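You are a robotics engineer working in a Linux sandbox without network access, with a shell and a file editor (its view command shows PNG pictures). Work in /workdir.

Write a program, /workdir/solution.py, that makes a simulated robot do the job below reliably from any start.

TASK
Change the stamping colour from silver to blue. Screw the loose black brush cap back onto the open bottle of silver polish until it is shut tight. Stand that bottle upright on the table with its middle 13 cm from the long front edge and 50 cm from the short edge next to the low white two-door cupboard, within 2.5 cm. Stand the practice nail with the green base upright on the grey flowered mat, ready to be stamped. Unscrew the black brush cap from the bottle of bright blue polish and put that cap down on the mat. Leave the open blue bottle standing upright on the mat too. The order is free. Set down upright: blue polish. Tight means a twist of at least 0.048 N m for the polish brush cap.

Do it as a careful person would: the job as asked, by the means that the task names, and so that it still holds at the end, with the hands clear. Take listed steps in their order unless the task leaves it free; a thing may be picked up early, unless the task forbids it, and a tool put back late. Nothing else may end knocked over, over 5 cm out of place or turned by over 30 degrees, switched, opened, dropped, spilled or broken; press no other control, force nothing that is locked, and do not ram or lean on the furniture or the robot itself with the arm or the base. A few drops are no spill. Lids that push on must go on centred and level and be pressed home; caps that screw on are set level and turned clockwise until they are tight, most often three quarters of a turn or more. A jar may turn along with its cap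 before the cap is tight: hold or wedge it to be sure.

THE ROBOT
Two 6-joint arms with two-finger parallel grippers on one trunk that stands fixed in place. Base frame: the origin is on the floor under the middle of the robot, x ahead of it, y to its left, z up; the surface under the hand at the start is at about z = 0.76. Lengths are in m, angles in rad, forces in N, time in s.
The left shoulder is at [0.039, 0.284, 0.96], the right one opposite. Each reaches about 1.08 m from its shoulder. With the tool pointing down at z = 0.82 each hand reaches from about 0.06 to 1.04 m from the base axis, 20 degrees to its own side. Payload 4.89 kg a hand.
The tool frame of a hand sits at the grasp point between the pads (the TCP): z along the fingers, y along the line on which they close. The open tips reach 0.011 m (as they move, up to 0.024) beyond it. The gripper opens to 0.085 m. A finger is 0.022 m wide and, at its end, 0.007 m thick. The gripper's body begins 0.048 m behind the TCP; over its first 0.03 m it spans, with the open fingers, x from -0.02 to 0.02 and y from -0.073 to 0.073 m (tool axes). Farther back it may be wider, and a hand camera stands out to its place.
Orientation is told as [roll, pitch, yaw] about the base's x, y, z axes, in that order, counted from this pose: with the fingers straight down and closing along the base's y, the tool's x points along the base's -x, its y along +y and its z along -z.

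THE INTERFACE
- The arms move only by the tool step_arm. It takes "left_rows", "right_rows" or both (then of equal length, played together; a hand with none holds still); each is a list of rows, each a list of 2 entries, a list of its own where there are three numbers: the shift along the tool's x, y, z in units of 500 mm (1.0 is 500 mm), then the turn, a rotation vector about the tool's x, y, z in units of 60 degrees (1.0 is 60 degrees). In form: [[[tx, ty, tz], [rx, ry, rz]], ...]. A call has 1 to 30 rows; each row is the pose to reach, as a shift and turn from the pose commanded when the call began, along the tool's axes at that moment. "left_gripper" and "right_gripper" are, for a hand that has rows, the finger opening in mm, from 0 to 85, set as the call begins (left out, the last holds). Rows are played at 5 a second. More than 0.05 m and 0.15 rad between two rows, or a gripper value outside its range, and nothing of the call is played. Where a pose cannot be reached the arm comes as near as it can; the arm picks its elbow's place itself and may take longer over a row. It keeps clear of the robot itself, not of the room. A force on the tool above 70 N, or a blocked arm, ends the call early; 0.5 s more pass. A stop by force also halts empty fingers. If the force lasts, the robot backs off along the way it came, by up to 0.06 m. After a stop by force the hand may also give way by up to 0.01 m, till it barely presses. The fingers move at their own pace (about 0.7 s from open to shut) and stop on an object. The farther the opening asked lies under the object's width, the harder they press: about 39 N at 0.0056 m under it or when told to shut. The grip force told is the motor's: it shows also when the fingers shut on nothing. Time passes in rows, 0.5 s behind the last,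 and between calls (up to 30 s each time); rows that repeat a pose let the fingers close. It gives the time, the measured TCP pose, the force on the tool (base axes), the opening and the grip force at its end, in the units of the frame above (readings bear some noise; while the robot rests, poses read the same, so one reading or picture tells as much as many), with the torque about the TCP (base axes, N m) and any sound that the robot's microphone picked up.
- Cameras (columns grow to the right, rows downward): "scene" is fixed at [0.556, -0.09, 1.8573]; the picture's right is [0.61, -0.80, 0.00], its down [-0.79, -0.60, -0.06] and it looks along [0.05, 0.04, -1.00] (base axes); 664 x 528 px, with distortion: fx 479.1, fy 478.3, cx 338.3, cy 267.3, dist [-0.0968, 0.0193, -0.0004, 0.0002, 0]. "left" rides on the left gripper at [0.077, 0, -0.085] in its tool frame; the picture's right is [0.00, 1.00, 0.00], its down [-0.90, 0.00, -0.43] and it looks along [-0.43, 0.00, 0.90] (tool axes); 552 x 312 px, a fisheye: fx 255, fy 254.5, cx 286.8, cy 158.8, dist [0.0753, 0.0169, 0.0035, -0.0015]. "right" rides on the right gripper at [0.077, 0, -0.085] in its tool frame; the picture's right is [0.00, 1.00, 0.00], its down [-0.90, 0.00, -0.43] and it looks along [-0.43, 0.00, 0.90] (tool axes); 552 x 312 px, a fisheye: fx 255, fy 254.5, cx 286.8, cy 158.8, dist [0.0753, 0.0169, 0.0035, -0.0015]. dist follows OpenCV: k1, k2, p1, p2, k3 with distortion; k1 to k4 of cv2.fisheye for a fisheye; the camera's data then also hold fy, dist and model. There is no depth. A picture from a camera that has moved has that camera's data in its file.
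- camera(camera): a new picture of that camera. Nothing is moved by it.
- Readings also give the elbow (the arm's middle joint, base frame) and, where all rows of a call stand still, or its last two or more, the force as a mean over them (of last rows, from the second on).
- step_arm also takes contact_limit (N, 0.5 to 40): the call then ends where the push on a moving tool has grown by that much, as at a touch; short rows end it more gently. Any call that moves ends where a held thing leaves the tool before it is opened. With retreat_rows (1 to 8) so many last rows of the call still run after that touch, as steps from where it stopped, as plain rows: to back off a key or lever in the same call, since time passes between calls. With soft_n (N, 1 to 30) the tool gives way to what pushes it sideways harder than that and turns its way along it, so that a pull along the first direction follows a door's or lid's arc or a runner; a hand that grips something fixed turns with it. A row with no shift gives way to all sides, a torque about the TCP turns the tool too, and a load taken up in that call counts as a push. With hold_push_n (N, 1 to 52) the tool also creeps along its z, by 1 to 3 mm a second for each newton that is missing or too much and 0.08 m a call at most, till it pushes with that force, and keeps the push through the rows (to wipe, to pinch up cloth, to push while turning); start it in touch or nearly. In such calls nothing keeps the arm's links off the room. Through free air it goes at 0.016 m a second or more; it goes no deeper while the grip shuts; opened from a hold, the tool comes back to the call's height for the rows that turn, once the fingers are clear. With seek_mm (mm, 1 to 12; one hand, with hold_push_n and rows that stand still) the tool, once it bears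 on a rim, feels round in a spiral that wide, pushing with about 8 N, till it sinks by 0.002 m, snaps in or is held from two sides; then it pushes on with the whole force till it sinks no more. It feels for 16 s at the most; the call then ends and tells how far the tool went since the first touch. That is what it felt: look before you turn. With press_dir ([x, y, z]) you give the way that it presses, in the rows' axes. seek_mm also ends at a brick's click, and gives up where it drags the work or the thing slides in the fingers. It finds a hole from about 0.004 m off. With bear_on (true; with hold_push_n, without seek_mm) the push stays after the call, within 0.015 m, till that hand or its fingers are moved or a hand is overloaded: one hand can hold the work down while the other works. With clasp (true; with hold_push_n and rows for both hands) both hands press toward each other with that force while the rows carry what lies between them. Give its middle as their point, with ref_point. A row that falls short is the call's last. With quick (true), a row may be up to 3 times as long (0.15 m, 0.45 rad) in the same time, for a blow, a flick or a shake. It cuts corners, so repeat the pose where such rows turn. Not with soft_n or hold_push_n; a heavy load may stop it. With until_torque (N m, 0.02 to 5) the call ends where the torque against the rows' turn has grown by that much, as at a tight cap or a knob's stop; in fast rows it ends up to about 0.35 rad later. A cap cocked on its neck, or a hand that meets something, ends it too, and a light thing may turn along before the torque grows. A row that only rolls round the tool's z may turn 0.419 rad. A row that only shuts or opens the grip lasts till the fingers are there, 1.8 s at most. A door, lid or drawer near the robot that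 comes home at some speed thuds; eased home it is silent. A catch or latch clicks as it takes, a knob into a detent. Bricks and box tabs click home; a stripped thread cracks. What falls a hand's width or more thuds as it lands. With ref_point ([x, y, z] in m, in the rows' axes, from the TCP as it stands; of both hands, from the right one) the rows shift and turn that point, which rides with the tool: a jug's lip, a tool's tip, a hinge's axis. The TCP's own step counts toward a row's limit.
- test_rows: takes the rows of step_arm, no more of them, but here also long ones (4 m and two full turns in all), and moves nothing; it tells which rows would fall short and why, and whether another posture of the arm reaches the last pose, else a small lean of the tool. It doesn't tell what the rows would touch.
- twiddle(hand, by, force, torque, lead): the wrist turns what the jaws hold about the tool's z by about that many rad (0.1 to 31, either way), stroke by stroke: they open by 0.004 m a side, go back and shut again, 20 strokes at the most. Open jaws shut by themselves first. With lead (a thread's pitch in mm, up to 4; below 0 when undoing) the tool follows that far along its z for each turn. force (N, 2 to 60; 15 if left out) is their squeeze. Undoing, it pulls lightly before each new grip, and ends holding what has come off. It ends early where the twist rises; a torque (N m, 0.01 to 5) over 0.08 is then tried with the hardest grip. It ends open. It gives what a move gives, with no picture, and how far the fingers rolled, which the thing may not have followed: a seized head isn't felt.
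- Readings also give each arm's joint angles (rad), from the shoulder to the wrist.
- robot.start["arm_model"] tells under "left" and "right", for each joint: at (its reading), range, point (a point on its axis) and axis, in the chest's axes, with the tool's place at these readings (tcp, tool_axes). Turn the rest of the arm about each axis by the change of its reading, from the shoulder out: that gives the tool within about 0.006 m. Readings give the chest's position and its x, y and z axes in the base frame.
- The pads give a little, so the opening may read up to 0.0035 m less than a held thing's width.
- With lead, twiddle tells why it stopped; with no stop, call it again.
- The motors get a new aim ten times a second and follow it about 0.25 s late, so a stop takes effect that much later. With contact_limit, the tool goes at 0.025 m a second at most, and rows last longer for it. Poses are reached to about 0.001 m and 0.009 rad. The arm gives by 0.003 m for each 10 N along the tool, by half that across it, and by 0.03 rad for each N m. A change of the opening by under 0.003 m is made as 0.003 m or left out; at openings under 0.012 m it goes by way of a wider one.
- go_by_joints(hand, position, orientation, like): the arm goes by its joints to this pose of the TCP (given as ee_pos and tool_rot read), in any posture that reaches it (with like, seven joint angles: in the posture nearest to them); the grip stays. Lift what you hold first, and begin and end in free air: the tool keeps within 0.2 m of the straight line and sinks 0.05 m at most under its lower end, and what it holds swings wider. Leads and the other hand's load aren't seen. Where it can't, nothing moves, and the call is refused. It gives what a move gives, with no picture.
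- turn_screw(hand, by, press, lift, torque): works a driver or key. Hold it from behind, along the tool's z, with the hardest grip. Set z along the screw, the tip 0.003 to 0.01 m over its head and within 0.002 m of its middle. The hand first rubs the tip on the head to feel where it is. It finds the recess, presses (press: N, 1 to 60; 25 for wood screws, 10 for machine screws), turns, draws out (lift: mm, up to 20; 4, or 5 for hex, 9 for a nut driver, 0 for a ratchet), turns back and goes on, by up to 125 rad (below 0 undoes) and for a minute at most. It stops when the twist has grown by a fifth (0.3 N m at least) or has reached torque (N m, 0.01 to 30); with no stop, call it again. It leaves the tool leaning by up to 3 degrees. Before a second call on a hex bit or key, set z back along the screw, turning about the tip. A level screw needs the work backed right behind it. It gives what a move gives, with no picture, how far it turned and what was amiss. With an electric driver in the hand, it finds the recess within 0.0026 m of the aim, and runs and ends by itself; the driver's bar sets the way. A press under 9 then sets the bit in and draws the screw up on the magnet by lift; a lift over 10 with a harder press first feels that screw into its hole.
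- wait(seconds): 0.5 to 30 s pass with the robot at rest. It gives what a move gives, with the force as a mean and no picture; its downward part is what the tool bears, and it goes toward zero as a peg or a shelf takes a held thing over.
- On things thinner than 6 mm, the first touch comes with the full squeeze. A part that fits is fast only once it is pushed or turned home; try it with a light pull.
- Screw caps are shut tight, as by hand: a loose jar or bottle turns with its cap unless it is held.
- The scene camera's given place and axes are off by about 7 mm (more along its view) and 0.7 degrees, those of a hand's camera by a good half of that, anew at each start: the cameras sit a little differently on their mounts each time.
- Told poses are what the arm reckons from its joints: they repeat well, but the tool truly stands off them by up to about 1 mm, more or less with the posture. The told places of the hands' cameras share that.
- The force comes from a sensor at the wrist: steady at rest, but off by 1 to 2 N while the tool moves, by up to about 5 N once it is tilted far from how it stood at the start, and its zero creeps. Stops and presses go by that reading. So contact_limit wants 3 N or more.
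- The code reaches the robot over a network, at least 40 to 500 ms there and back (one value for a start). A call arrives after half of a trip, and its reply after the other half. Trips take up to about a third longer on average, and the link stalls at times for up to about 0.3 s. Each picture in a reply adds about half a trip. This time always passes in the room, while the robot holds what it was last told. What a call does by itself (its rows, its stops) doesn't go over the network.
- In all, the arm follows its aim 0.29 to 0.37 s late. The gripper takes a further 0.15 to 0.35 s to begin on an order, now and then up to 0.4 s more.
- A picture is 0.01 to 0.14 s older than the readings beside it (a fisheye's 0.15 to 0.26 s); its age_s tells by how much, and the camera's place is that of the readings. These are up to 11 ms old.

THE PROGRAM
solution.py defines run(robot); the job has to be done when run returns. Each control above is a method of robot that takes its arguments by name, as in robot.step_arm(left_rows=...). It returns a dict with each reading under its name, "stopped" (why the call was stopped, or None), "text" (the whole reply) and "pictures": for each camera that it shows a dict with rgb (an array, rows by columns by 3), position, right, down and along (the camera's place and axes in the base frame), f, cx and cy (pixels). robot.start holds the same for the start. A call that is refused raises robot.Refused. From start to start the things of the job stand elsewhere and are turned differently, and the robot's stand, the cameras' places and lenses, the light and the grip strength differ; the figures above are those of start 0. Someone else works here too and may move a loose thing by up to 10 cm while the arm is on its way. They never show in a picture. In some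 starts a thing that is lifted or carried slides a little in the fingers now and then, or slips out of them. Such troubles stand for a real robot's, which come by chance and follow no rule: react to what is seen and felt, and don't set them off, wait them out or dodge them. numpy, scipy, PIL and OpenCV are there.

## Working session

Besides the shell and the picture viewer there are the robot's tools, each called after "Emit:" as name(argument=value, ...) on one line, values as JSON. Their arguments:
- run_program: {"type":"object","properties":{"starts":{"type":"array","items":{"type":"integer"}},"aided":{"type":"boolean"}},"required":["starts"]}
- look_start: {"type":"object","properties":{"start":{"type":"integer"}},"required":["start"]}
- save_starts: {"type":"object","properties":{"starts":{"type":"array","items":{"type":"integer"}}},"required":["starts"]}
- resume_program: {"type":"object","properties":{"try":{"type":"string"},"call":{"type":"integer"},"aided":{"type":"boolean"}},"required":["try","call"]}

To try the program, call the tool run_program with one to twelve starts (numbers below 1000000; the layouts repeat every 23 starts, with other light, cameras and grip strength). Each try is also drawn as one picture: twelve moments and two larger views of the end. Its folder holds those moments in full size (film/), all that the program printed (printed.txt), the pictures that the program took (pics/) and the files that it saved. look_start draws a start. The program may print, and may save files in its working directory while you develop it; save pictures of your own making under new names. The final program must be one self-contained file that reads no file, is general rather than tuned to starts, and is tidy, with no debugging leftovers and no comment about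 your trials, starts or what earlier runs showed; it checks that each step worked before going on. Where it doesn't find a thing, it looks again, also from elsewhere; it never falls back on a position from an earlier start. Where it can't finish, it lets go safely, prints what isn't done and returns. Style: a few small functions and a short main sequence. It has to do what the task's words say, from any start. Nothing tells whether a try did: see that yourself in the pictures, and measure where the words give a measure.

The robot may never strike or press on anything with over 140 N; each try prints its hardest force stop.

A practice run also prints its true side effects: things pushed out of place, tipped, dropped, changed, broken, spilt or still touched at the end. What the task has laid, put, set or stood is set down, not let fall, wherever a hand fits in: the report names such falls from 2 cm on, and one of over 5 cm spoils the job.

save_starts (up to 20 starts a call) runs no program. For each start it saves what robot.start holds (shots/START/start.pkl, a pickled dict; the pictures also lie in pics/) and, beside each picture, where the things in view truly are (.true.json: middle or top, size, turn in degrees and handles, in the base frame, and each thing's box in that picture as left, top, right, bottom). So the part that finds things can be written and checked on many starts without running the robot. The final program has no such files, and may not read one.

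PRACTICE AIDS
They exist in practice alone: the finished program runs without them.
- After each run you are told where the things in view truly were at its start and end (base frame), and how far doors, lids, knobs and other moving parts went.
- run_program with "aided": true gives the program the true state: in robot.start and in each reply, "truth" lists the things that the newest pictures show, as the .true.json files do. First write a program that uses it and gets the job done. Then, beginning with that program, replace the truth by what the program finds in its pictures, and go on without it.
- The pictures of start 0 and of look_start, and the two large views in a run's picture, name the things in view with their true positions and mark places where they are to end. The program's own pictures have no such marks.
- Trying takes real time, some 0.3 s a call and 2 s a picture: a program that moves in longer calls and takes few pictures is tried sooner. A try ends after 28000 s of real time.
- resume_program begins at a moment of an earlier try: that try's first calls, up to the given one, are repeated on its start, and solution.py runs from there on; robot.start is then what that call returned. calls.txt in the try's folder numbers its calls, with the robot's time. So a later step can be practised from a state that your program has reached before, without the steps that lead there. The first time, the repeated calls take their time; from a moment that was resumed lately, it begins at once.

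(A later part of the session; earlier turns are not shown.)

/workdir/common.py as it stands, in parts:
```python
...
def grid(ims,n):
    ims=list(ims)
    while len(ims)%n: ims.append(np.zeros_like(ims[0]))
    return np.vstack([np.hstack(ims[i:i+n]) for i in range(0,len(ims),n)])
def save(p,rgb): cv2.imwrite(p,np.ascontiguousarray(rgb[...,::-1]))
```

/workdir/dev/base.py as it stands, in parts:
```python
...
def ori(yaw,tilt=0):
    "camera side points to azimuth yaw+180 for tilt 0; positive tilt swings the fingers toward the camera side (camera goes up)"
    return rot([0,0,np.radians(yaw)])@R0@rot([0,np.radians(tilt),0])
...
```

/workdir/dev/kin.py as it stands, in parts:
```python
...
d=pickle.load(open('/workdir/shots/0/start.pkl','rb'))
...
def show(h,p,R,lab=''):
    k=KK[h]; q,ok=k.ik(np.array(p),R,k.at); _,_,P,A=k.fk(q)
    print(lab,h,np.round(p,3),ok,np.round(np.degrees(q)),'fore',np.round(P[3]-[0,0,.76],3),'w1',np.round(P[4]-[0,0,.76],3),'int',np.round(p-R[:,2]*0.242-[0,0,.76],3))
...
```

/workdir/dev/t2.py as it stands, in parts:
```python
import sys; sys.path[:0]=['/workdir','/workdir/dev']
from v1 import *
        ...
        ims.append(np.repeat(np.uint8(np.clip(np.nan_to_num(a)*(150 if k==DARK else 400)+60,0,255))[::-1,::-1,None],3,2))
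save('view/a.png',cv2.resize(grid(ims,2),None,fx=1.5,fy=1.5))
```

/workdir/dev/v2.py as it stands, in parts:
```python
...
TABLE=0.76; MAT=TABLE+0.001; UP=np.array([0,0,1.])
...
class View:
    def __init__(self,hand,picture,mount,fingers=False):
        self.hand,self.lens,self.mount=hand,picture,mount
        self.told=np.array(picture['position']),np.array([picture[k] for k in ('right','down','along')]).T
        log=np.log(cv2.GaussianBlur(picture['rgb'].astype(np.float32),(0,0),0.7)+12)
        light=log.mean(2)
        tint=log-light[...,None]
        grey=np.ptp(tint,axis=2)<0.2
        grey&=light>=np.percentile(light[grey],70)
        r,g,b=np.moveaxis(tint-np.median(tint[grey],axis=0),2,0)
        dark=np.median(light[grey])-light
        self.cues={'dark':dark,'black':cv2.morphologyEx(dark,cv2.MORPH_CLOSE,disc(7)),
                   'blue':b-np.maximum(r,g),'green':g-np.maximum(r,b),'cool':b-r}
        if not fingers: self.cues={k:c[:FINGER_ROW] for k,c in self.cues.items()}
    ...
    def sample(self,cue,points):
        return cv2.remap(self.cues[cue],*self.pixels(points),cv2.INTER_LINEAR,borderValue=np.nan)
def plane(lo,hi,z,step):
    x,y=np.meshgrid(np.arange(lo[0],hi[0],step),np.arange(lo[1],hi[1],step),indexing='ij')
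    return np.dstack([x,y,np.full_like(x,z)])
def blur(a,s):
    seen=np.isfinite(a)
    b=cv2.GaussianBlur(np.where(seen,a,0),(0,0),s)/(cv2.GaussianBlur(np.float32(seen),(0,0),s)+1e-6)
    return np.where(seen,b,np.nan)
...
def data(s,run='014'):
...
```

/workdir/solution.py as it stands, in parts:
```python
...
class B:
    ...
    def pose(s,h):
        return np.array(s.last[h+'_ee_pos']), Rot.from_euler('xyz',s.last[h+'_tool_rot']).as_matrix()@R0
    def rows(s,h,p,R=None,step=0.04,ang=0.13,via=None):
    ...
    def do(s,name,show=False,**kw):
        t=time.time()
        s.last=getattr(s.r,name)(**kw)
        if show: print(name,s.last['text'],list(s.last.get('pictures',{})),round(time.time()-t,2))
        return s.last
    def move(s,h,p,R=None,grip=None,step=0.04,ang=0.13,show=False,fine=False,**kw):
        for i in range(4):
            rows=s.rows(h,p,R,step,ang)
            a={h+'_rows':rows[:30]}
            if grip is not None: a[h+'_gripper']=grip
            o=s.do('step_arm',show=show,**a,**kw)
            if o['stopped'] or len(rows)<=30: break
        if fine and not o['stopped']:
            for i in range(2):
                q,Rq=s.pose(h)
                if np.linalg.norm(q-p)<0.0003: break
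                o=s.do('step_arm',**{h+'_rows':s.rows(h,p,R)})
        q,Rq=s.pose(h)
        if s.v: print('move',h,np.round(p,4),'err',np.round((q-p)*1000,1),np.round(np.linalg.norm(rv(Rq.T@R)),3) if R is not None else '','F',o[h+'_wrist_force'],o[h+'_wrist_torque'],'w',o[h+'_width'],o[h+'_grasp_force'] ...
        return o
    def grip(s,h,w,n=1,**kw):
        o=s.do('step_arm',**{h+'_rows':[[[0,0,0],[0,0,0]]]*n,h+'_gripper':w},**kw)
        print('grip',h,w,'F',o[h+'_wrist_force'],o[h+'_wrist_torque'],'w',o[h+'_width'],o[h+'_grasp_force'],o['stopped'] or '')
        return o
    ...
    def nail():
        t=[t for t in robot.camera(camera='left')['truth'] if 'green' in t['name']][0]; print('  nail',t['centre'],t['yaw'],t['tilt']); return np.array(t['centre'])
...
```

```bash
cd /workdir && for r in 006 009 010 013; do echo "#### $r"; sed -n '/^def run/,$p' runs/${r}_start23/solution.py | cut -c1-220; done
```

```text
#### 006
def run(robot):
    b=B(robot); h='right'
    S=np.array([0.531,-0.203,0.76]); W=np.array([0.585,-0.05,0.76])
    b.move(h,S+0.12*Z,ori(0),grip=55); b.truth()
    b.move(h,S+0.032*Z,ori(0),fine=True)
    b.grip(h,25)
    b.move(h,S+0.04*Z,ori(0))
    b.move(h,W+0.04*Z,ori(-20),step=0.02,fine=True)
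    b.move(h,W+0.030*Z,ori(-20),step=0.001,contact_limit=3)
    b.grip(h,50)
    b.move(h,W+0.15*Z,ori(-20))
    C=np.array([0.881,-0.069,0.770]); R=ori(23,-30); a=np.array([np.cos(0.4),np.sin(0.4),0])
    tip=C-0.001*a; tip[2]=0.761+0.001+0.011*0.5
    P=tip-0.024*R[:,2]
    b.move(h,P+0.08*Z,R,grip=35)
    Rh=ori(70,68); H=W+0.019*Z-0.012*Rh[:,2]
    b.move('left',W+[0.04,0.12,0.15],Rh,grip=60)
    b.move('left',H+[0.025,0.07,0.005],Rh,fine=True)
    b.move(h,P+0.02*Z,R,fine=True)
    b.move(h,P,R,step=0.004,contact_limit=4)
    b.grip(h,12)
    p,Rp=b.pose(h); print('inhand',Rp.T@(C-p),Rp.T@a)
    inh=Rp.T@(C-p)
    b.move(h,P+0.05*Z,R)
    Ri=ori(-20,60)
    b.move(h,W+[0.12,-0.04,0.14],ori(0,0))
    b.move(h,W+0.097*Z-Ri@inh,Ri,fine=True); b.pic(h); b.pic('left'); b.truth()
    b.move('left',H,Rh,step=0.02,fine=True)
    b.grip('left',24); b.pic('left');b.pic(h)
#### 009
def run(robot):
    b=B(robot); h='right'; b.last=robot.wait(seconds=0.5)
    p,R=b.pose(h); W=np.array([0.585,-0.05,0.76])
    f=np.array([-np.cos(np.radians(-20)),-np.sin(np.radians(-20)),0]); s=np.cross(Z,f)
    print(p)
    for dx,dy in [(0,0),(0.5,0),(1,0),(1.5,0),(2,0),(1,0.7),(1,-0.7),(1,1.4),(1,-1.4),(0,1),(0,-1),(-1,0)]:
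        q=p+(f*dx+s*dy)/1000
        b.v=False
        b.move(h,q+0.003*Z,R,fine=True)
        o=b.move(h,q-0.012*Z,R,step=0.001,contact_limit=4)
        e=(b.pose(h)[0]-p)*1000
        print(dx,dy,'at',np.round([e@f,e@s,e[2]],1),o['right_wrist_force'],o['left_wrist_force'],bool(o['stopped']))
        b.move(h,q+0.003*Z,R)
    b.truth(); b.v=True
    b.move(h,p,R)
    o=b.do('step_arm',right_rows=[[[0,0,0],[0,0,0]]]*3,hold_push_n=8,seek_mm=3,press_dir=list(R.T@-Z),show=True)
    b.truth()
    b.grip(h,30); b.pic('left'); b.truth()
#### 010
def run(robot):
    b=B(robot); h='right'; b.last=robot.wait(seconds=0.5)
    W=np.array([0.5852,-0.049,0.76])
    p,R=b.pose(h)
    b.move(h,p-0.05*R[:,2]+0.02*Z,R); b.pic('left')
    b.move(h,W+0.14*Z,ori(70),grip=26)
    b.move(h,W+0.105*Z,ori(70),fine=True)
    b.move(h,W+0.076*Z,ori(70),step=0.004,contact_limit=4); b.truth()
    b.tw(h,by=3,force=15,lead=2.5,torque=0.07); b.truth(); b.pic('left')
    b.tw(h,by=12,force=15,lead=2.5,torque=0.07); b.truth(); b.pic('left')
    b.tw(h,by=3,force=15,lead=2.5,torque=0.07); b.truth(); b.pic('left')
#### 013
def run(robot):
    b=B(robot); h='right'; b.last=robot.wait(seconds=0.5)
    W=np.array([0.5852,-0.049,0.76]); b.v=False
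    for k in range(7):
        b.move(h,W+0.076*Z,ori(70-45),fine=True)
        b.do('step_arm',right_rows=[[[0,0,0],[0,0,0]]],right_gripper=13)
        out=[]
        for j in ((1,2,3,6) if k==0 else (3,6)):
            o=b.move(h,W+(0.076+0.00012*j)*Z,ori(25+15*j),ang=0.13)
            out.append('%.2f/%.0f'%(o['right_wrist_torque'][2],o['right_wrist_force'][2]))
        if k>=4:
            o=b.move(h,W+0.079*Z,step=0.001,contact_limit=4); out+=['pull',o['right_wrist_force'][2],o['right_ee_pos'][2],bool(o['stopped'])]
            o=b.move(h,W+0.0767*Z)
        print(*out)
        b.do('step_arm',right_rows=[[[0,0,0],[0,0,0]]],right_gripper=24); b.truth()
    b.v=True
    b.move(h,W+0.14*Z,ori(70),grip=35)
    R=ori(-20,60); C=W+0.056*Z; P=C-R@np.array([0,0,0.016])
    b.move(h,P-0.05*R[:,2]+0.03*Z,R)
    b.move(h,P,R,step=0.01,fine=True); b.pic('left')
    b.grip(h,11); 
    b.move(h,P+0.05*Z,R,step=0.004,contact_limit=4); b.truth()
    b.move(h,[0.72,-0.08,0.88],ori(0))
    R=ori(10,-30); P=np.array([0.80,-0.03,0.769])-R@np.array([0,0,0.016])
    b.move(h,P+0.012*Z,R)
    b.move(h,P-0.003*Z,R,step=0.001,contact_limit=3); b.truth()
    b.grip(h,20); b.truth(); b.grip(h,30)
    b.move(h,P+0.06*Z,R); b.truth(); robot.wait(seconds=10); b.truth()
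```

```bash
cd /workdir && python3 - <<'E'
import sys; sys.path.insert(0,'dev')
from kin import *
for wx in (0.55,0.615):
  for wy in (-0.05,):
    W=np.array([wx,wy,0.76])
    R=ori(70,68); show('left',W+0.019*Z-0.012*R[:,2],R,'hold')
    R=ori(-70,68); show('right',W+0.019*Z-0.012*R[:,2],R,'hold')
    for t in (55,64,75):
        R=ori(-20,t); show('right',W+0.1*Z-0.0215*R[:,2],R,'ins%d'%t)
    R=ori(60,60); show('left',W+0.056*Z-0.02*R[:,2],R,'regrip')
    for y in (25,115): show('right',W+0.076*Z,ori(y),'top'); show('left',W+0.076*Z,ori(-y),'top')
print(d['arm_model']['left']['point'][0], d['arm_model']['right']['point'][0])
E
```

```text
hold left [ 0.554 -0.04   0.783] True [ 11.  48. 102. 128.  24.  67.] fore [0.563 0.314 0.15 ] w1 [0.539 0.189 0.15 ] int [0.631 0.171 0.114]
hold right [ 0.554 -0.06   0.783] True [  1.  43. 105. 110.  28.  48.] fore [ 0.555 -0.4    0.176] w1 [ 0.552 -0.273  0.176] int [ 0.631 -0.271  0.114]
ins55 right [ 0.567 -0.056  0.872] True [13. 48. 65. 63. 64. 20.] fore [ 0.719 -0.262  0.328] w1 [ 0.69  -0.138  0.328] int [ 0.753 -0.124  0.251]
ins64 right [ 0.568 -0.057  0.869] True [12. 54. 58. 52. 62. 15.] fore [ 0.75  -0.266  0.302] w1 [ 0.724 -0.141  0.302] int [ 0.773 -0.131  0.216]
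ins75 right [ 0.57  -0.057  0.866] True [11. 62. 49. 38. 60.  9.] fore [ 0.785 -0.267  0.264] w1 [ 0.76  -0.143  0.264] int [ 0.789 -0.137  0.168]
regrip left [ 0.559 -0.035  0.826] True [ 13.  42.  93. 109.  34.  58.] fore [0.605 0.29  0.233] w1 [0.577 0.166 0.233] int [0.663 0.146 0.187]
top right [ 0.55  -0.05   0.836] True [ 24.  28. 102. 131.  90.  -1.] fore [ 0.511 -0.207  0.318] w1 [ 0.459 -0.091  0.318] int [ 0.55  -0.05   0.318]
top left [ 0.55  -0.05   0.836] True [ 32.  35.  90. 126.  90.   7.] fore [0.534 0.111 0.318] w1 [0.466 0.004 0.318] int [ 0.55  -0.05   0.318]
top right [ 0.55  -0.05   0.836] True [ 24.  28. 102. 131.  90. -91.] fore [ 0.512 -0.207  0.318] w1 [ 0.459 -0.091  0.318] int [ 0.55  -0.05   0.318]
top left [ 0.55  -0.05   0.836] True [ 32.  35.  90. 126.  90. -83.] fore [0.534 0.111 0.318] w1 [0.466 0.004 0.318] int [ 0.55  -0.05   0.318]
hold left [ 0.619 -0.04   0.783] True [ 10.  52.  90. 119.  24.  65.] fore [0.627 0.312 0.153] w1 [0.605 0.187 0.154] int [0.696 0.171 0.114]
hold right [ 0.619 -0.06   0.783] True [  1.  48.  93. 103.  29.  48.] fore [ 0.62  -0.4    0.176] w1 [ 0.617 -0.273  0.176] int [ 0.696 -0.271  0.114]
ins55 right [ 0.632 -0.056  0.872] True [12. 58. 47. 54. 64. 20.] fore [ 0.782 -0.261  0.328] w1 [ 0.756 -0.137  0.328] int [ 0.818 -0.124  0.251]
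ins64 right [ 0.633 -0.057  0.869] True [11. 65. 36. 41. 62. 15.] fore [ 0.813 -0.265  0.302] w1 [ 0.789 -0.141  0.302] int [ 0.838 -0.131  0.216]
ins75 right [ 0.635 -0.057  0.866] True [10. 76. 19. 23. 61.  9.] fore [ 0.848 -0.267  0.264] w1 [ 0.825 -0.142  0.264] int [ 0.854 -0.137  0.168]
regrip left [ 0.624 -0.035  0.826] True [ 12.  48.  81. 100.  35.  56.] fore [0.668 0.289 0.235] w1 [0.643 0.164 0.235] int [0.728 0.146 0.187]
top right [ 0.615 -0.05   0.836] True [ 22.  34.  92. 127.  90.  -3.] fore [ 0.57  -0.205  0.318] w1 [ 0.522 -0.088  0.318] int [ 0.615 -0.05   0.318]
top left [ 0.615 -0.05   0.836] True [ 30.  41.  80. 121.  90.   5.] fore [0.591 0.11  0.318] w1 [ 0.528 -0.     0.318] int [ 0.615 -0.05   0.318]
top right [ 0.615 -0.05   0.836] True [ 22.  34.  92. 127.  90. -93.] fore [ 0.57  -0.205  0.318] w1 [ 0.522 -0.088  0.318] int [ 0.615 -0.05   0.318]
top left [ 0.615 -0.05   0.836] True [ 30.  41.  80. 121.  90. -85.] fore [0.591 0.11  0.318] w1 [ 0.528 -0.001  0.318] int [ 0.615 -0.05   0.318]
[0.06, 0.42, 0.0] [0.06, -0.42, 0.0]
```

```bash
cd /workdir && cat > dev/t3.py <<'E'
import sys; sys.path[:0]=['/workdir','/workdir/dev']
from v2 import *
from common import grid,save
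ims=[]
def show(a,k): return np.repeat(np.uint8(np.clip(np.nan_to_num(a)*k,0,255))[::-1,::-1,None],3,2)
for s in (1,3,4,6):
    V,T,m=data(s)
    views=V['survey']+V['cap']+V['nail'][:1]
    G=plane(m-[.42,.42],m+[.16,.45],TABLE,0.002)
    dark=np.array([v.sample('dark',G) for v in views])
    det=np.array([blur(d,1.5)-blur(d,6) for d in dark])
    ground=np.nanmedian(det,0)
    off=np.nanmedian([blur(abs(d-ground),3) for d in det],0)
    tex=blur(abs(ground),4)
    ims+=[show(np.nanmedian(dark,0)+.3,200),show(off,6000),show(off/(tex+0.03),500),show(tex,6000)]
save('view/a.png',grid(ims,4))
E
python3 dev/t3.py 2>/dev/null
```

```text
(no output)
```

View /workdir/view/a.png

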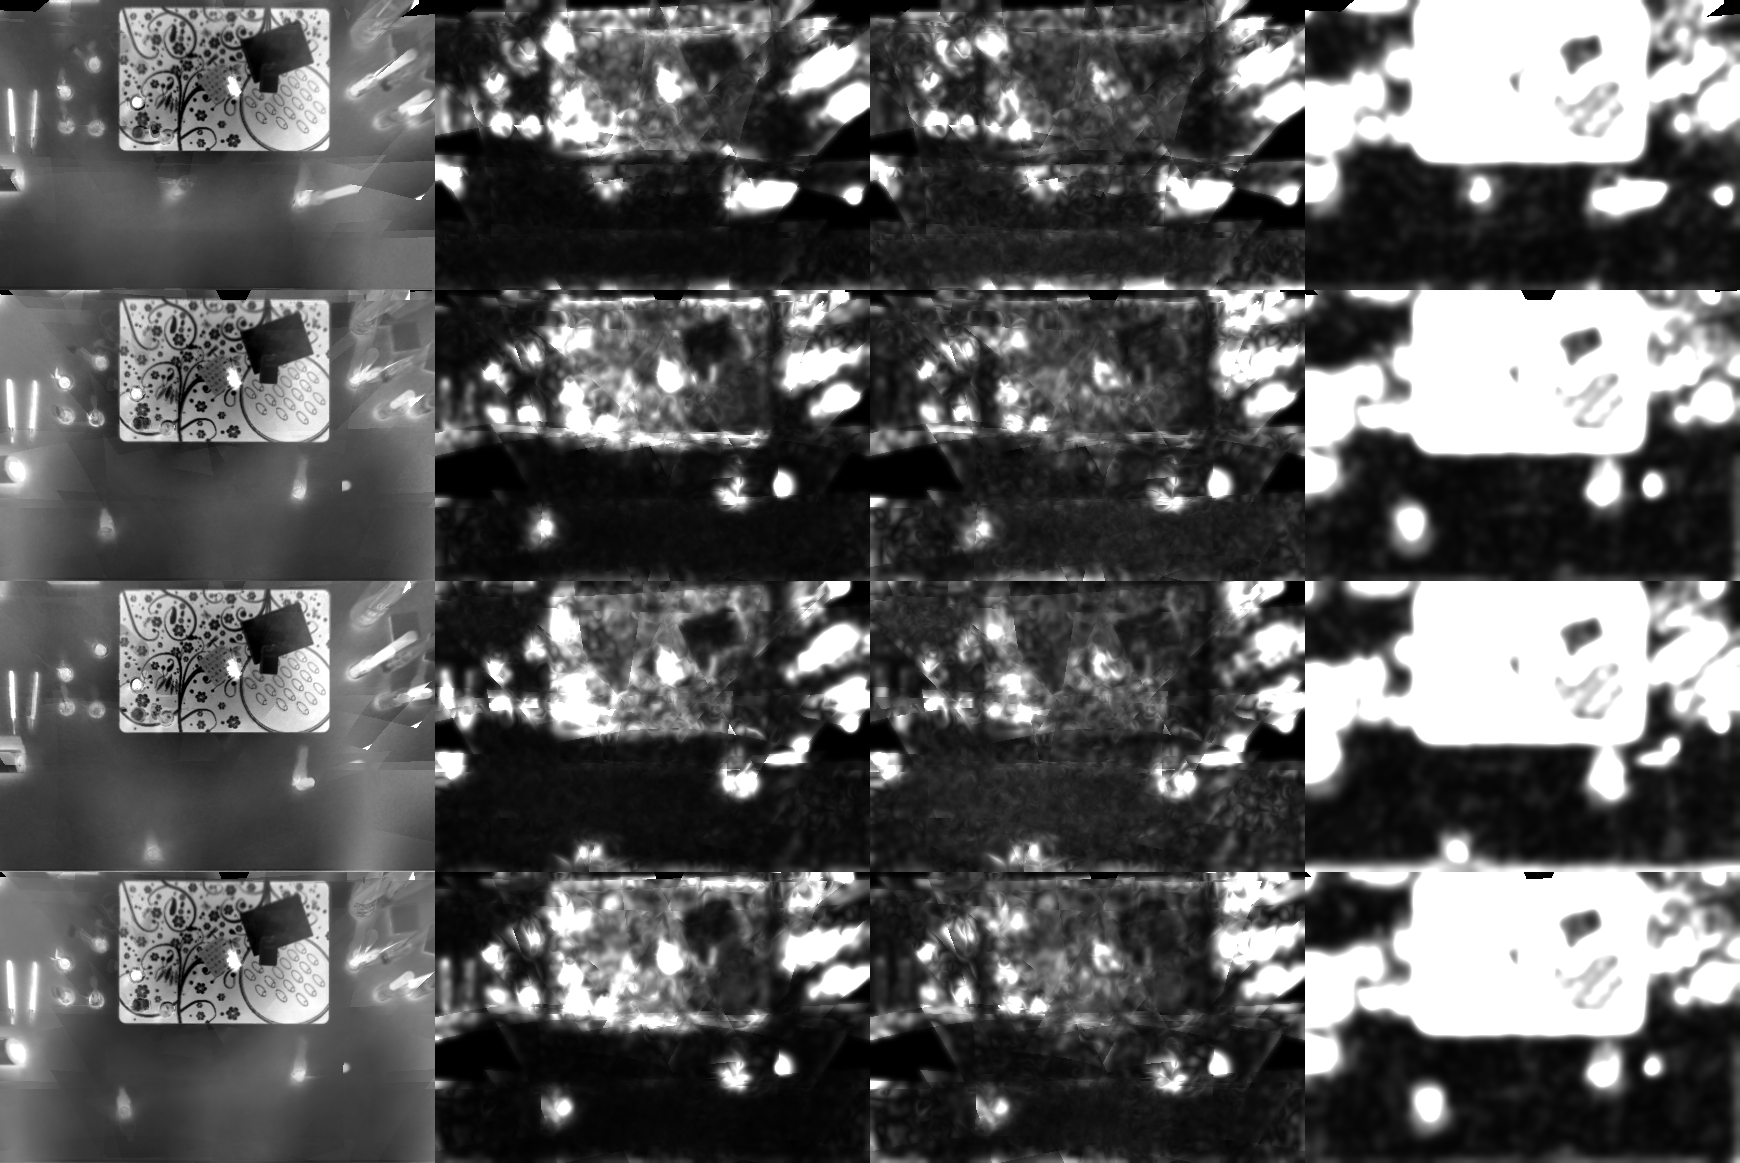

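```bash
cd /workdir && cat > dev/main.py <<'E'
"""Changes the stamping colour from silver to blue.

The hand cameras survey the table and are calibrated on the mat's pattern. Things are found
by matching their outlines. One hand holds a bottle from the side while the other works on
its cap. Every step checks its result and is taken up again when it has not worked.
"""
import warnings
from collections import namedtuple
from dataclasses import dataclass

import cv2
import numpy as np
from numpy.linalg import norm
from scipy.optimize import least_squares
from scipy.spatial.transform import Rotation

UP = np.array([0.0, 0.0, 1.0])
TABLE = 0.76
MAT = TABLE + 0.001
CLEAR = TABLE + 0.12            # from this height on a hand passes over the things of the job
FROM_FRONT, FROM_SIDE = 0.13, 0.50
FINGER_ROW = 190                # the fingers reach into a hand's picture below this row

MOUTH = 0.047                   # heights over a bottle's foot: its mouth, and the cap's middle
CAP_SEATED, CAP_SHUT = 0.0555, 0.0515
BRUSH_TIP = 0.043               # from the cap's middle
CAP_LYING = TABLE + 0.0095
CAP_IN_HAND = np.array([-0.002, 0.0, 0.0215])
CAP_SLANT = 60                  # degrees between the fingers and a cap gripped from the side
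TIGHT = 0.1                     # N m

Grip = namedtuple('Grip', 'wide shut least most')       # openings asked and widths felt, in mm
BOTTLE_GRIP = Grip(52, 24.5, 25.5, 31)
NAIL_GRIP = Grip(40, 7, 8.5, 25)
CAP_GRIP = Grip(30, 11, 13, 18)


class Setback(Exception):
    """A step has not worked and has to be taken up again."""


# ---------------------------------------------------------------------------- geometry

def rot(vector):
    return Rotation.from_rotvec(vector).as_matrix()


def unit(vector):
    return vector / (norm(vector, axis=-1, keepdims=True) + 1e-12)


def heading(degrees):
    angle = np.radians(degrees)
    return np.stack([np.cos(angle), np.sin(angle), 0 * angle], -1)


def azimuth(vector):
    return np.degrees(np.arctan2(vector[1], vector[0]))


def at_height(point, z):
    return np.array([point[0], point[1], z])


def apart(a, b):
    return norm(a[..., :2] - b[..., :2], axis=-1)


def tool(yaw, tilt=0, roll=0):
    """Tool axes. A tilt below zero swings the fingers from straight down toward the yaw."""
    yaw, tilt, roll = np.radians([yaw, tilt, roll])
    return rot(yaw * UP) @ np.diag([-1, 1, -1]) @ rot([0, tilt, 0]) @ rot(-roll * UP)


def yaw_of(axes):
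    return azimuth(np.cross(axes[:, 1], UP))


def plane(low, high, z, step):
    x, y = np.meshgrid(*(np.arange(low[i], high[i], step) for i in (0, 1)), indexing='ij')
    return np.dstack([x, y, np.full_like(x, z)])


# ---------------------------------------------------------------------------- pictures

def disc(size):
    return cv2.getStructuringElement(cv2.MORPH_ELLIPSE, (size, size))


def blur(image, sigma):
    """Gaussian blur that leaves out unseen (NaN) pixels."""
    seen = np.isfinite(image)
    total = cv2.GaussianBlur(np.where(seen, image, 0), (0, 0), sigma)
    return np.where(seen, total / cv2.GaussianBlur(np.float32(seen), (0, 0), sigma), np.nan)


class View:
    """A hand's picture, as cues that do not depend on exposure and colour cast."""

    def __init__(self, arm, picture, rows):
        self.arm, self.lens = arm, picture
        self.axes = np.array([picture[key] for key in ('right', 'down', 'along')]).T
        log = np.log(cv2.GaussianBlur(np.float32(picture['rgb']), (0, 0), 0.7) + 12)
        light = log.mean(2)
        tint = log - light[..., None]
        table = np.ptp(tint, axis=2) < 0.2
        table &= light >= np.percentile(light[table], 70)
        red, green, blue = np.moveaxis(tint - np.median(tint[table], axis=0), 2, 0)
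        dark = np.median(light[table]) - light
        cues = {'dark': dark, 'black': cv2.morphologyEx(dark, cv2.MORPH_CLOSE, disc(7)),
                'blue': blue - np.maximum(red, green), 'green': green - np.maximum(red, blue),
                'cool': blue - red}
        self.cues = {name: cue[:rows] for name, cue in cues.items()}

    def place(self, mount=None):
        """The camera's position and axes, corrected for how it sits on its mount."""
        mount = self.arm.mount if mount is None else mount
        return self.lens['position'] + self.axes @ mount[:3], self.axes @ rot(mount[3:])

    def pixels(self, points):
        position, axes = self.place()
        x, y, z = np.moveaxis(np.float32(points - position) @ np.float32(axes), -1, 0)
        radius = np.hypot(x, y) + 1e-9
        angle = np.arctan2(radius, z)
        scale = angle / radius * np.polyval(np.float32([*self.lens['dist'][::-1], 1]), angle ** 2)
        return (np.float32(self.lens['cx'] + self.lens['f'] * x * scale),
                np.float32(self.lens['cy'] + self.lens['fy'] * y * scale))

    def sample(self, cue, points):
        """The cue at a 2-D array of points in the room; NaN where they are out of sight."""
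        return cv2.remap(self.cues[cue], *self.pixels(points), cv2.INTER_LINEAR, borderValue=np.nan)


def mosaic(views, cue, grid):
    return np.nanmedian([view.sample(cue, grid) for view in views], axis=0)


def shared_points(views, grid):
    """Points of the mat's pattern seen in two views, as rays in each camera's own axes."""
    def pattern(view):
        dark = view.sample('dark', grid)
        detail = blur(dark, 1.2) - blur(dark, 6)
        detail = np.nan_to_num(detail / np.sqrt(blur(detail ** 2, 10) + 0.001))
        seen = cv2.erode(np.uint8(np.isfinite(dark)), np.ones((31, 31)), borderValue=0)
        return view, np.uint8(np.clip(128 + 50 * detail, 0, 255)), seen

    def rays(view, pixels):
        position, axes = view.place()
        points = grid[0, 0] + (grid[1, 1] - grid[0, 0]) * np.c_[pixels[:, 0, ::-1], np.zeros(len(pixels))]
        return view, (points - position) @ axes

    patterns = [pattern(view) for view in views]
    for index, (view, image, seen) in enumerate(patterns):
        for other, other_image, other_seen in patterns[:index]:
            here = cv2.goodFeaturesToTrack(image, 60, 0.1, 14, mask=seen & other_seen, blockSize=9)
            if here is None:
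                continue
            there, found, error = cv2.calcOpticalFlowPyrLK(image, other_image, here, None,
                                                           winSize=(25, 25), maxLevel=2)
            good = (found[:, 0] > 0) & (error[:, 0] < 16)
            if good.sum() >= 8:
                yield rays(view, here[good]), rays(other, there[good])


def calibrate(views, arms, mat):
    """Sets the cameras' mounts so that all views agree on where the mat's pattern lies."""
    pairs = list(shared_points(views, plane(mat.min(0), mat.max(0), MAT, 0.001)))
    if len(pairs) < 6:
        raise Setback("too little of the mat's pattern is seen")
    usual = np.tile([0.003] * 3 + [0.006] * 3, 2)

    def on_mat(view, rays, mounts):
        position, axes = view.place(mounts.reshape(2, 6)[arms.index(view.arm)])
        rays = rays @ axes.T
        return position[:2] + rays[:, :2] * (MAT - position[2]) / rays[:, 2:]

    def misfit(mounts):
        gaps = [(on_mat(*a, mounts) - on_mat(*b, mounts)).ravel() / 0.0005 for a, b in pairs]
        return np.concatenate(gaps + [mounts / usual])

    mounts = np.zeros(12)
    for loss in ('soft_l1', 'cauchy'):
        mounts = least_squares(misfit, mounts, x_scale=usual, loss=loss).x
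    arms[0].mount, arms[1].mount = mounts.reshape(2, 6)


# ---------------------------------------------------------------------------- the table

def find_mat(views):
    """The four corners of the dark, cool grey mat."""
    grid = plane((0.4, -0.7), (1.25, 0.7), MAT, 0.003)
    mask = np.uint8((mosaic(views, 'black', grid) > 0.35) & (mosaic(views, 'cool', grid) > 0.02))
    mask = cv2.morphologyEx(mask, cv2.MORPH_CLOSE, disc(5))
    cv2.drawContours(mask, cv2.findContours(mask, cv2.RETR_EXTERNAL, cv2.CHAIN_APPROX_SIMPLE)[0], -1, 1, -1)
    mask = cv2.morphologyEx(mask, cv2.MORPH_OPEN, disc(21))
    patches = cv2.findContours(mask, cv2.RETR_EXTERNAL, cv2.CHAIN_APPROX_SIMPLE)[0]
    patch = max(patches, key=cv2.contourArea, default=None)
    if patch is None or not 0.06 < cv2.contourArea(patch) * 0.003 ** 2 < 0.16:
        raise Setback('the mat is not seen')
    return grid[0, 0, :2] + 0.003 * cv2.boxPoints(cv2.minAreaRect(patch))[:, ::-1]


def find_corner(views, mat):
    """The table's front corner by the cupboard, and the directions inward and along the front.

    The edges are where the grey top gives way to the wooden floor.
    """
    grid = plane((0.25, mat[:, 1].min()), (mat[:, 0].min() - 0.05, 1.1), TABLE, 0.002)
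    warm = -mosaic(views, 'cool', grid)
    floor = cv2.morphologyEx(np.uint8(warm > 0.15), cv2.MORPH_OPEN, disc(5))
    top = np.uint8(np.isfinite(warm) & (floor == 0))
    _, labels = cv2.connectedComponents(cv2.morphologyEx(top, cv2.MORPH_OPEN, disc(15)))
    top = labels == np.bincount(labels[-1, :200]).argmax()
    columns = np.arange(250)
    front = grid[top[:, columns].argmax(0), columns]
    slope = np.median((front[125:, 0] - front[:125, 0]) / (front[125:, 1] - front[:125, 1]))
    inward, along = unit(np.array([[1, -slope, 0], [slope, 1, 0]]))
    depth = np.median(front @ inward)
    strip = plane((0.015, front[-1] @ along), (0.07, 1.1), 0, 0.002)
    strip = (depth + strip[..., :1]) * inward + strip[..., 1:2] * along + TABLE * UP
    beyond = np.median(-mosaic(views, 'cool', strip), axis=0) > 0.08
    if np.median(abs(front @ inward - depth)) > 0.004 or not beyond.any():
        raise Setback("the table's edges are not seen")
    return depth * inward + (strip[0, beyond.argmax()] @ along) * along + TABLE * UP, inward, along


def find_clutter(views, grid, mat):
    """Marks what stands on the table, where the views disagree, and what lies flat on the mat."""
    details = []
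    for view in views:
        dark = view.sample('dark', grid)
        seen = cv2.erode(np.uint8(np.isfinite(dark)), disc(9))
        details.append(np.where(seen, blur(dark, 1.5) - blur(dark, 6), np.nan))
    ground = np.nanmedian(details, axis=0)
    discord = np.nanmedian([blur(abs(detail - ground), 3) for detail in details], axis=0)
    standing = discord / (blur(abs(ground), 4) + 0.03) > 0.36
    black = mosaic(views, 'black', grid)
    on_mat = depth_inside(mat, grid) > 0.012
    flat = np.uint8(on_mat & (black < 0.6 * np.nanmedian(black[on_mat])))
    return (cv2.morphologyEx(np.uint8(standing), cv2.MORPH_OPEN, disc(3))
            | cv2.morphologyEx(flat, cv2.MORPH_OPEN, disc(13)))


def depth_inside(corners, points):
    """How far the points lie inside a rectangle."""
    middles = (corners + np.roll(corners, 1, axis=0)) / 2
    inward = unit(corners.mean(0) - middles)
    return ((points[..., None, :2] - middles) * inward).sum(-1).min(-1)


# ---------------------------------------------------------------------------- outlines
# A pose is a point and a direction: six numbers. A shape is a list of parts (weight, cue,
# contrast, marks) of a round thing. A mark (height, radius, outward along, outward across,
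# angle from the camera's side) is a place where the cue falls off toward the outside.

def ring(height, radius, angles=range(0, 360, 30), end=0):
    return [(height, radius, 0.8 * end, 1 - 0.2 * abs(end), np.radians(a)) for a in angles]


def sides(heights, radius):
    return [mark for height in heights for mark in ring(height, radius, (-90, 90))]


def weighted(weight, shape):
    return [(weight * own, *rest) for own, *rest in shape]


GLASS = [(0.7, 'dark', 0.08, ring(0.028, 0.014, range(0, 360, 24))),
         (0.3, 'cool', 0.04, ring(0.028, 0.0135, range(0, 360, 45)))]
OPENING = [(1, 'dark', 0.12, ring(MOUTH, 0.004))]
BLUE_BODY = [(1, 'blue', 0.25, ring(0.028, 0.013, range(-120, 121, 24)) + ring(0.004, 0.012, (-50, 0, 50))
              + sides((0.008, 0.015, 0.022), 0.0125))]
CAP_ON_TOP = [(1, 'black', 0.4, sides((0.05, 0.056, 0.062), 0.008) + ring(0.067, 0.0078, range(120, 241, 30), 1))]
SILVER_OPEN = weighted(0.6, GLASS) + weighted(0.4, OPENING) + weighted(-0.5, BLUE_BODY + CAP_ON_TOP)
SILVER_SHUT = weighted(0.5, GLASS + CAP_ON_TOP) + weighted(-0.5, BLUE_BODY)
BLUE_SHUT = weighted(0.7, BLUE_BODY) + weighted(0.3, CAP_ON_TOP)
NAIL = [(1, 'green', 0.15, ring(0.0025, 0.0115, range(-135, 136, 18)) + sides((0.014, 0.018), 0.003))]
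CAP = [(1, 'black', 0.3, sides(np.linspace(-0.013, 0.013, 5), 0.008)
        + ring(-0.016, 0.0075, range(0, 360, 45), -1) + ring(0.016, 0.0075, range(0, 360, 45), 1))]
BRUSH = [(0.6, 'dark', 0.15, sides(np.linspace(0.021, 0.031, 6), 0.002)),
         (0.3, 'dark', 0.15, [(h, 0.0015, 0, 2, a) for h in (0.035, 0.038, 0.041) for a in (-np.pi / 2, np.pi / 2)]),
         (0.1, 'dark', 0.15, [(BRUSH_TIP, 0, 1.5, 0, 0)])]


def match_in(view, shape, poses, slack):
    """How well one view shows the shape at each pose, and the share of it that is in sight."""
    origin, axis = np.float32(poses[:, None, :3]), np.float32(unit(poses[:, None, 3:]))
    sight = np.float32(view.place()[0] - origin)
    side = unit(np.cross(axis, sight))
    front = np.cross(side, axis)
    gap = np.maximum(slack, 1.5 * norm(sight, axis=2, keepdims=True) / view.lens['f'])
    score, seen = 0, 0
    for weight, cue, contrast, marks in shape:
        height, radius, along, across, angle = np.float32(marks).T[..., None]
        radial = np.cos(angle) * front + np.sin(angle) * side
        point, outward = origin + height * axis + radius * radial, gap * (along * axis + across * radial)
        step = view.sample(cue, point - outward) - view.sample(cue, point + outward)
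        part = np.nan_to_num(step / (abs(step) + contrast)).mean(1)
        score += weight * (part if weight > 0 else np.maximum(part, 0))
        seen += np.isfinite(step).mean(1) / len(shape)
    return score, seen


def match(views, shape, poses, slack):
    total, count = np.zeros((2, len(poses)))
    for view in views:
        for batch in np.array_split(np.arange(len(poses)), len(poses) // 20000 + 1):
            batch = batch[np.isfinite(view.sample('dark', poses[batch, None, :3]))[:, 0]]
            if len(batch):
                score, seen = match_in(view, shape, poses[batch], slack)
                total[batch] += score
                count[batch] += seen
    return total / np.maximum(count, min(len(views), 2))


def refine(views, shape, pose, shifts, swings=()):
    """The score and the best pose within the given shifts of its point and swings of its axis."""
    freedom = np.array([[*shift, 0, 0, 0] for shift in shifts] + [[0, 0, 0, *swing] for swing in swings])
    draws = np.random.default_rng(0).uniform(-1, 1, (80 * len(freedom) ** 2, len(freedom))) @ freedom
    for scale in (1, 0.5, 0.25, 0.12):
        poses = pose + scale * draws
        scores = match(views, shape, poses, 0.002 * scale)
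        pose = poses[np.argsort(scores)[-5:]].mean(0)
    return scores.max(), np.r_[pose[:3], unit(pose[3:])]


@dataclass(eq=False)
class Thing:
    name: str
    shape: list
    grip: Grip
    lying: bool = False
    pose: np.ndarray = None

    @property
    def place(self):
        return self.pose[:3]

    def settle(self, views, pose):
        swings = [0.4 * np.cross(UP, pose[3:])] if self.lying else []
        return refine(views, self.shape, pose, 0.004 * np.eye(3)[:2], swings)

    def search(self, views, low, high):
        """The likeliest (score, pose) pairs within a stretch of the table, best first."""
        places = plane(low, high, CAP_LYING if self.lying else TABLE, 0.003).reshape(-1, 3)
        axes = heading(np.arange(0, 180, 30)) if self.lying else [UP]
        poses = np.vstack([np.c_[places, np.tile(axis, (len(places), 1))] for axis in axes])
        scores, found = match(views, self.shape, poses, 0.002), []
        for _ in range(5):
            pose = poses[scores.argmax()]
            scores[apart(poses, pose) < 0.02] = -1
            found.append(self.settle(views, pose))
        return sorted(found, key=lambda pair: -pair[0])


SEEN = 0.33                     # the least outline score at which a thing counts as seen


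def brush_score(views, middle, axis):
    """How much an even, thin stem stands out beyond that end of a lying cap."""
    stem = middle + np.linspace(0.02, 0.036, 17)[:, None] * axis
    scores = []
    for view in views:
        across = 0.0035 * unit(np.cross(axis, view.place()[0] - middle))
        left, centre, right = view.sample('dark', np.array([stem - across, stem, stem + across]))
        ridge = np.minimum(abs(centre - left), abs(centre - right))
        scores.append(np.nanmean(np.minimum(ridge, 0.2)) - 0.5 * np.nanstd(centre))
    return np.nanmean(scores)


def cap_on_neck(views, bottle):
    """The pose of a cap that sits on the bottle, level or cocked; None if there is none."""
    axes = unit(np.array([UP] + [UP + lean * side for lean in (0.2, 0.4) for side in heading(np.arange(0, 360, 30))]))
    pivot = bottle + (MOUTH - 0.003) * UP
    poses = np.vstack([np.c_[pivot + rise * axes, -axes] for rise in (0.008, 0.012, 0.016, 0.02)])
    pose = poses[match(views, CAP, poses, 0.002).argmax()]
    score, pose = refine(views, CAP, pose, 0.002 * np.eye(3), 0.1 * np.eye(3)[:2])
    return pose if score > SEEN else None


# ---------------------------------------------------------------------------- the arms

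class Arm:
    def __init__(self, robot, name, readings):
        self.robot, self.name, self.readings = robot, name, readings
        self.side = 1 if name == 'left' else -1
        self.base = np.array(robot.start['arm_model'][name]['point'][0])
        self.mount = np.zeros(6)
        self.held = None        # the grip in which it holds something

    def read(self, key):
        return np.array(self.readings[f'{self.name}_{key}'])

    @property
    def position(self):
        return self.read('ee_pos')

    @property
    def axes(self):
        return Rotation.from_euler('xyz', self.read('tool_rot')).as_matrix() @ tool(0)

    def rows(self, position, axes, step=0.04):
        shift = self.axes.T @ (position - self.position)
        turn = Rotation.from_matrix(self.axes.T @ axes).as_rotvec()
        count = min(30, 1 + int(max(norm(shift) / step, norm(turn) / 0.14)))
        return [[list(shift * part / 0.5), list(turn * part / (np.pi / 3))]
                for part in np.arange(1, count + 1) / count]

    def reaches(self, position, axes):
        reply = self.robot.test_rows(**{f'{self.name}_rows': self.rows(position, axes)})
        return 'every row is in reach' in reply['text']

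    def play(self, rows, opening=None, **options):
        """Plays the rows and tells whether they were stopped."""
        if opening is not None:
            options[f'{self.name}_gripper'] = opening
        self.readings.update(self.robot.step_arm(**{f'{self.name}_rows': rows}, **options))
        if self.held and not self.feels(self.held):
            self.held = None
            raise Setback('it slipped from the fingers')
        return bool(self.readings['stopped'])

    def go(self, position, axes=None, opening=None, step=0.04):
        axes = self.axes if axes is None else axes
        for _ in range(2):
            stopped = self.play(self.rows(position, axes, step), opening)
            if not stopped and norm(self.position - position) < 0.004:
                return
            if stopped:
                break
        raise Setback(f'the {self.name} hand did not get through')

    def feel(self, position, axes=None, limit=3, step=0.002):
        """Goes slowly, and tells whether a touch has stopped it."""
        return self.play(self.rows(position, self.axes if axes is None else axes, step), contact_limit=limit)

    def rise(self, height=CLEAR):
        if self.position[2] < height - 0.005:
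            self.go(at_height(self.position, height))

    def travel(self, position, axes, opening=None, height=CLEAR):
        """Goes up, across and down, turning the way that keeps the wrist off its stop."""
        self.rise(height)
        above = at_height(position, max(position[2], height))
        if abs(yaw_of(axes) - yaw_of(self.axes)) > 150:
            self.go((self.position + above) / 2, tool(0))
        self.go(above, axes, opening)
        if position[2] < height:
            self.go(position, axes)

    def park(self):
        spot = np.array([0.48, 0.42 * self.side, 1.0])
        if norm(self.position - spot) > 0.01:
            self.travel(spot, tool(0))

    def feels(self, grip):
        return self.read('grasp_force') > 5 and grip.least < 1000 * self.read('width') < grip.most

    def open(self, opening):
        self.held = None
        self.play([[[0, 0, 0], [0, 0, 0]]], opening)

    def shut(self, grip):
        self.open(grip.shut)
        if not self.feels(grip):
            self.open(grip.wide)
            raise Setback('the fingers did not get hold of it')
        self.held = grip

    def lean_for(self, point):
        """The outward tilt that brings a far point into reach."""
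        return -np.clip(170 * (apart(point, self.base) - 0.85), 0, 30)

    def look(self, rows=FINGER_ROW):
        return View(self, self.robot.camera(camera=self.name)['pictures'][self.name], rows)

    def look_at(self, point, roll=0, distance=0.14):
        axes = tool(azimuth(point - self.base), self.lean_for(point), roll)
        self.travel(at_height(point, TABLE) - distance * axes[:, 2], axes)
        return self.look()


# ---------------------------------------------------------------------------- the job

class Job:
    def __init__(self, robot):
        readings = dict(robot.start)
        self.arms = self.left, self.right = Arm(robot, 'left', readings), Arm(robot, 'right', readings)
        self.holder = None      # the arm that holds a bottle fast on the table
        self.silver = Thing('silver bottle', SILVER_OPEN, BOTTLE_GRIP)
        self.blue = Thing('blue bottle', BLUE_SHUT, BOTTLE_GRIP)
        self.nail = Thing('green nail', NAIL, NAIL_GRIP)
        self.cap = Thing('loose cap', CAP, CAP_GRIP, lying=True)
        self.things = [self.silver, self.blue, self.nail, self.cap]
        self.views = []

    def other(self, arm):
        return self.right if arm is self.left else self.left

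    def use(self, arm):
        if self.other(arm) is not self.holder:
            self.other(arm).park()
        return arm

    def nearest_arm(self, *points):
        if self.holder:
            return self.other(self.holder)
        return self.use(min(self.arms, key=lambda arm: max(apart(point, arm.base) for point in points)))

    # ------------------------------------------------------------------------ looking

    def survey(self):
        """Finds the mat, the table's corner, the clutter and the things of the job."""
        shift = 0.003 * len(self.views)
        for arm in self.arms:
            stations = [(0.5, 0.14, 0), (0.6, 0.2, 0), (0.68, 0.1, -5), (0.74, 0.22, -15), (0.8, 0.1, -22)]
            for x, y, tilt in [(0.5, 0.6, 0)] * (arm is self.left) + stations:
                self.use(arm).travel(np.array([x, (y + shift) * arm.side, 1.0]), tool(0, tilt))
                self.views.append(arm.look())
        self.mat = find_mat(self.views)
        middle = at_height(self.mat.mean(0), TABLE)
        for arm in self.arms[::-1]:
            point = middle + [-0.05, 0.06 * arm.side, 0]
            self.views += [self.use(arm).look_at(point, roll, distance)
                           for roll, distance in ((-80, 0.15), (0, 0.12), (80, 0.15))]
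        calibrate(self.views, self.arms, self.mat)
        self.mat = find_mat(self.views)
        self.corner, self.inward, self.along = find_corner(self.views, self.mat)
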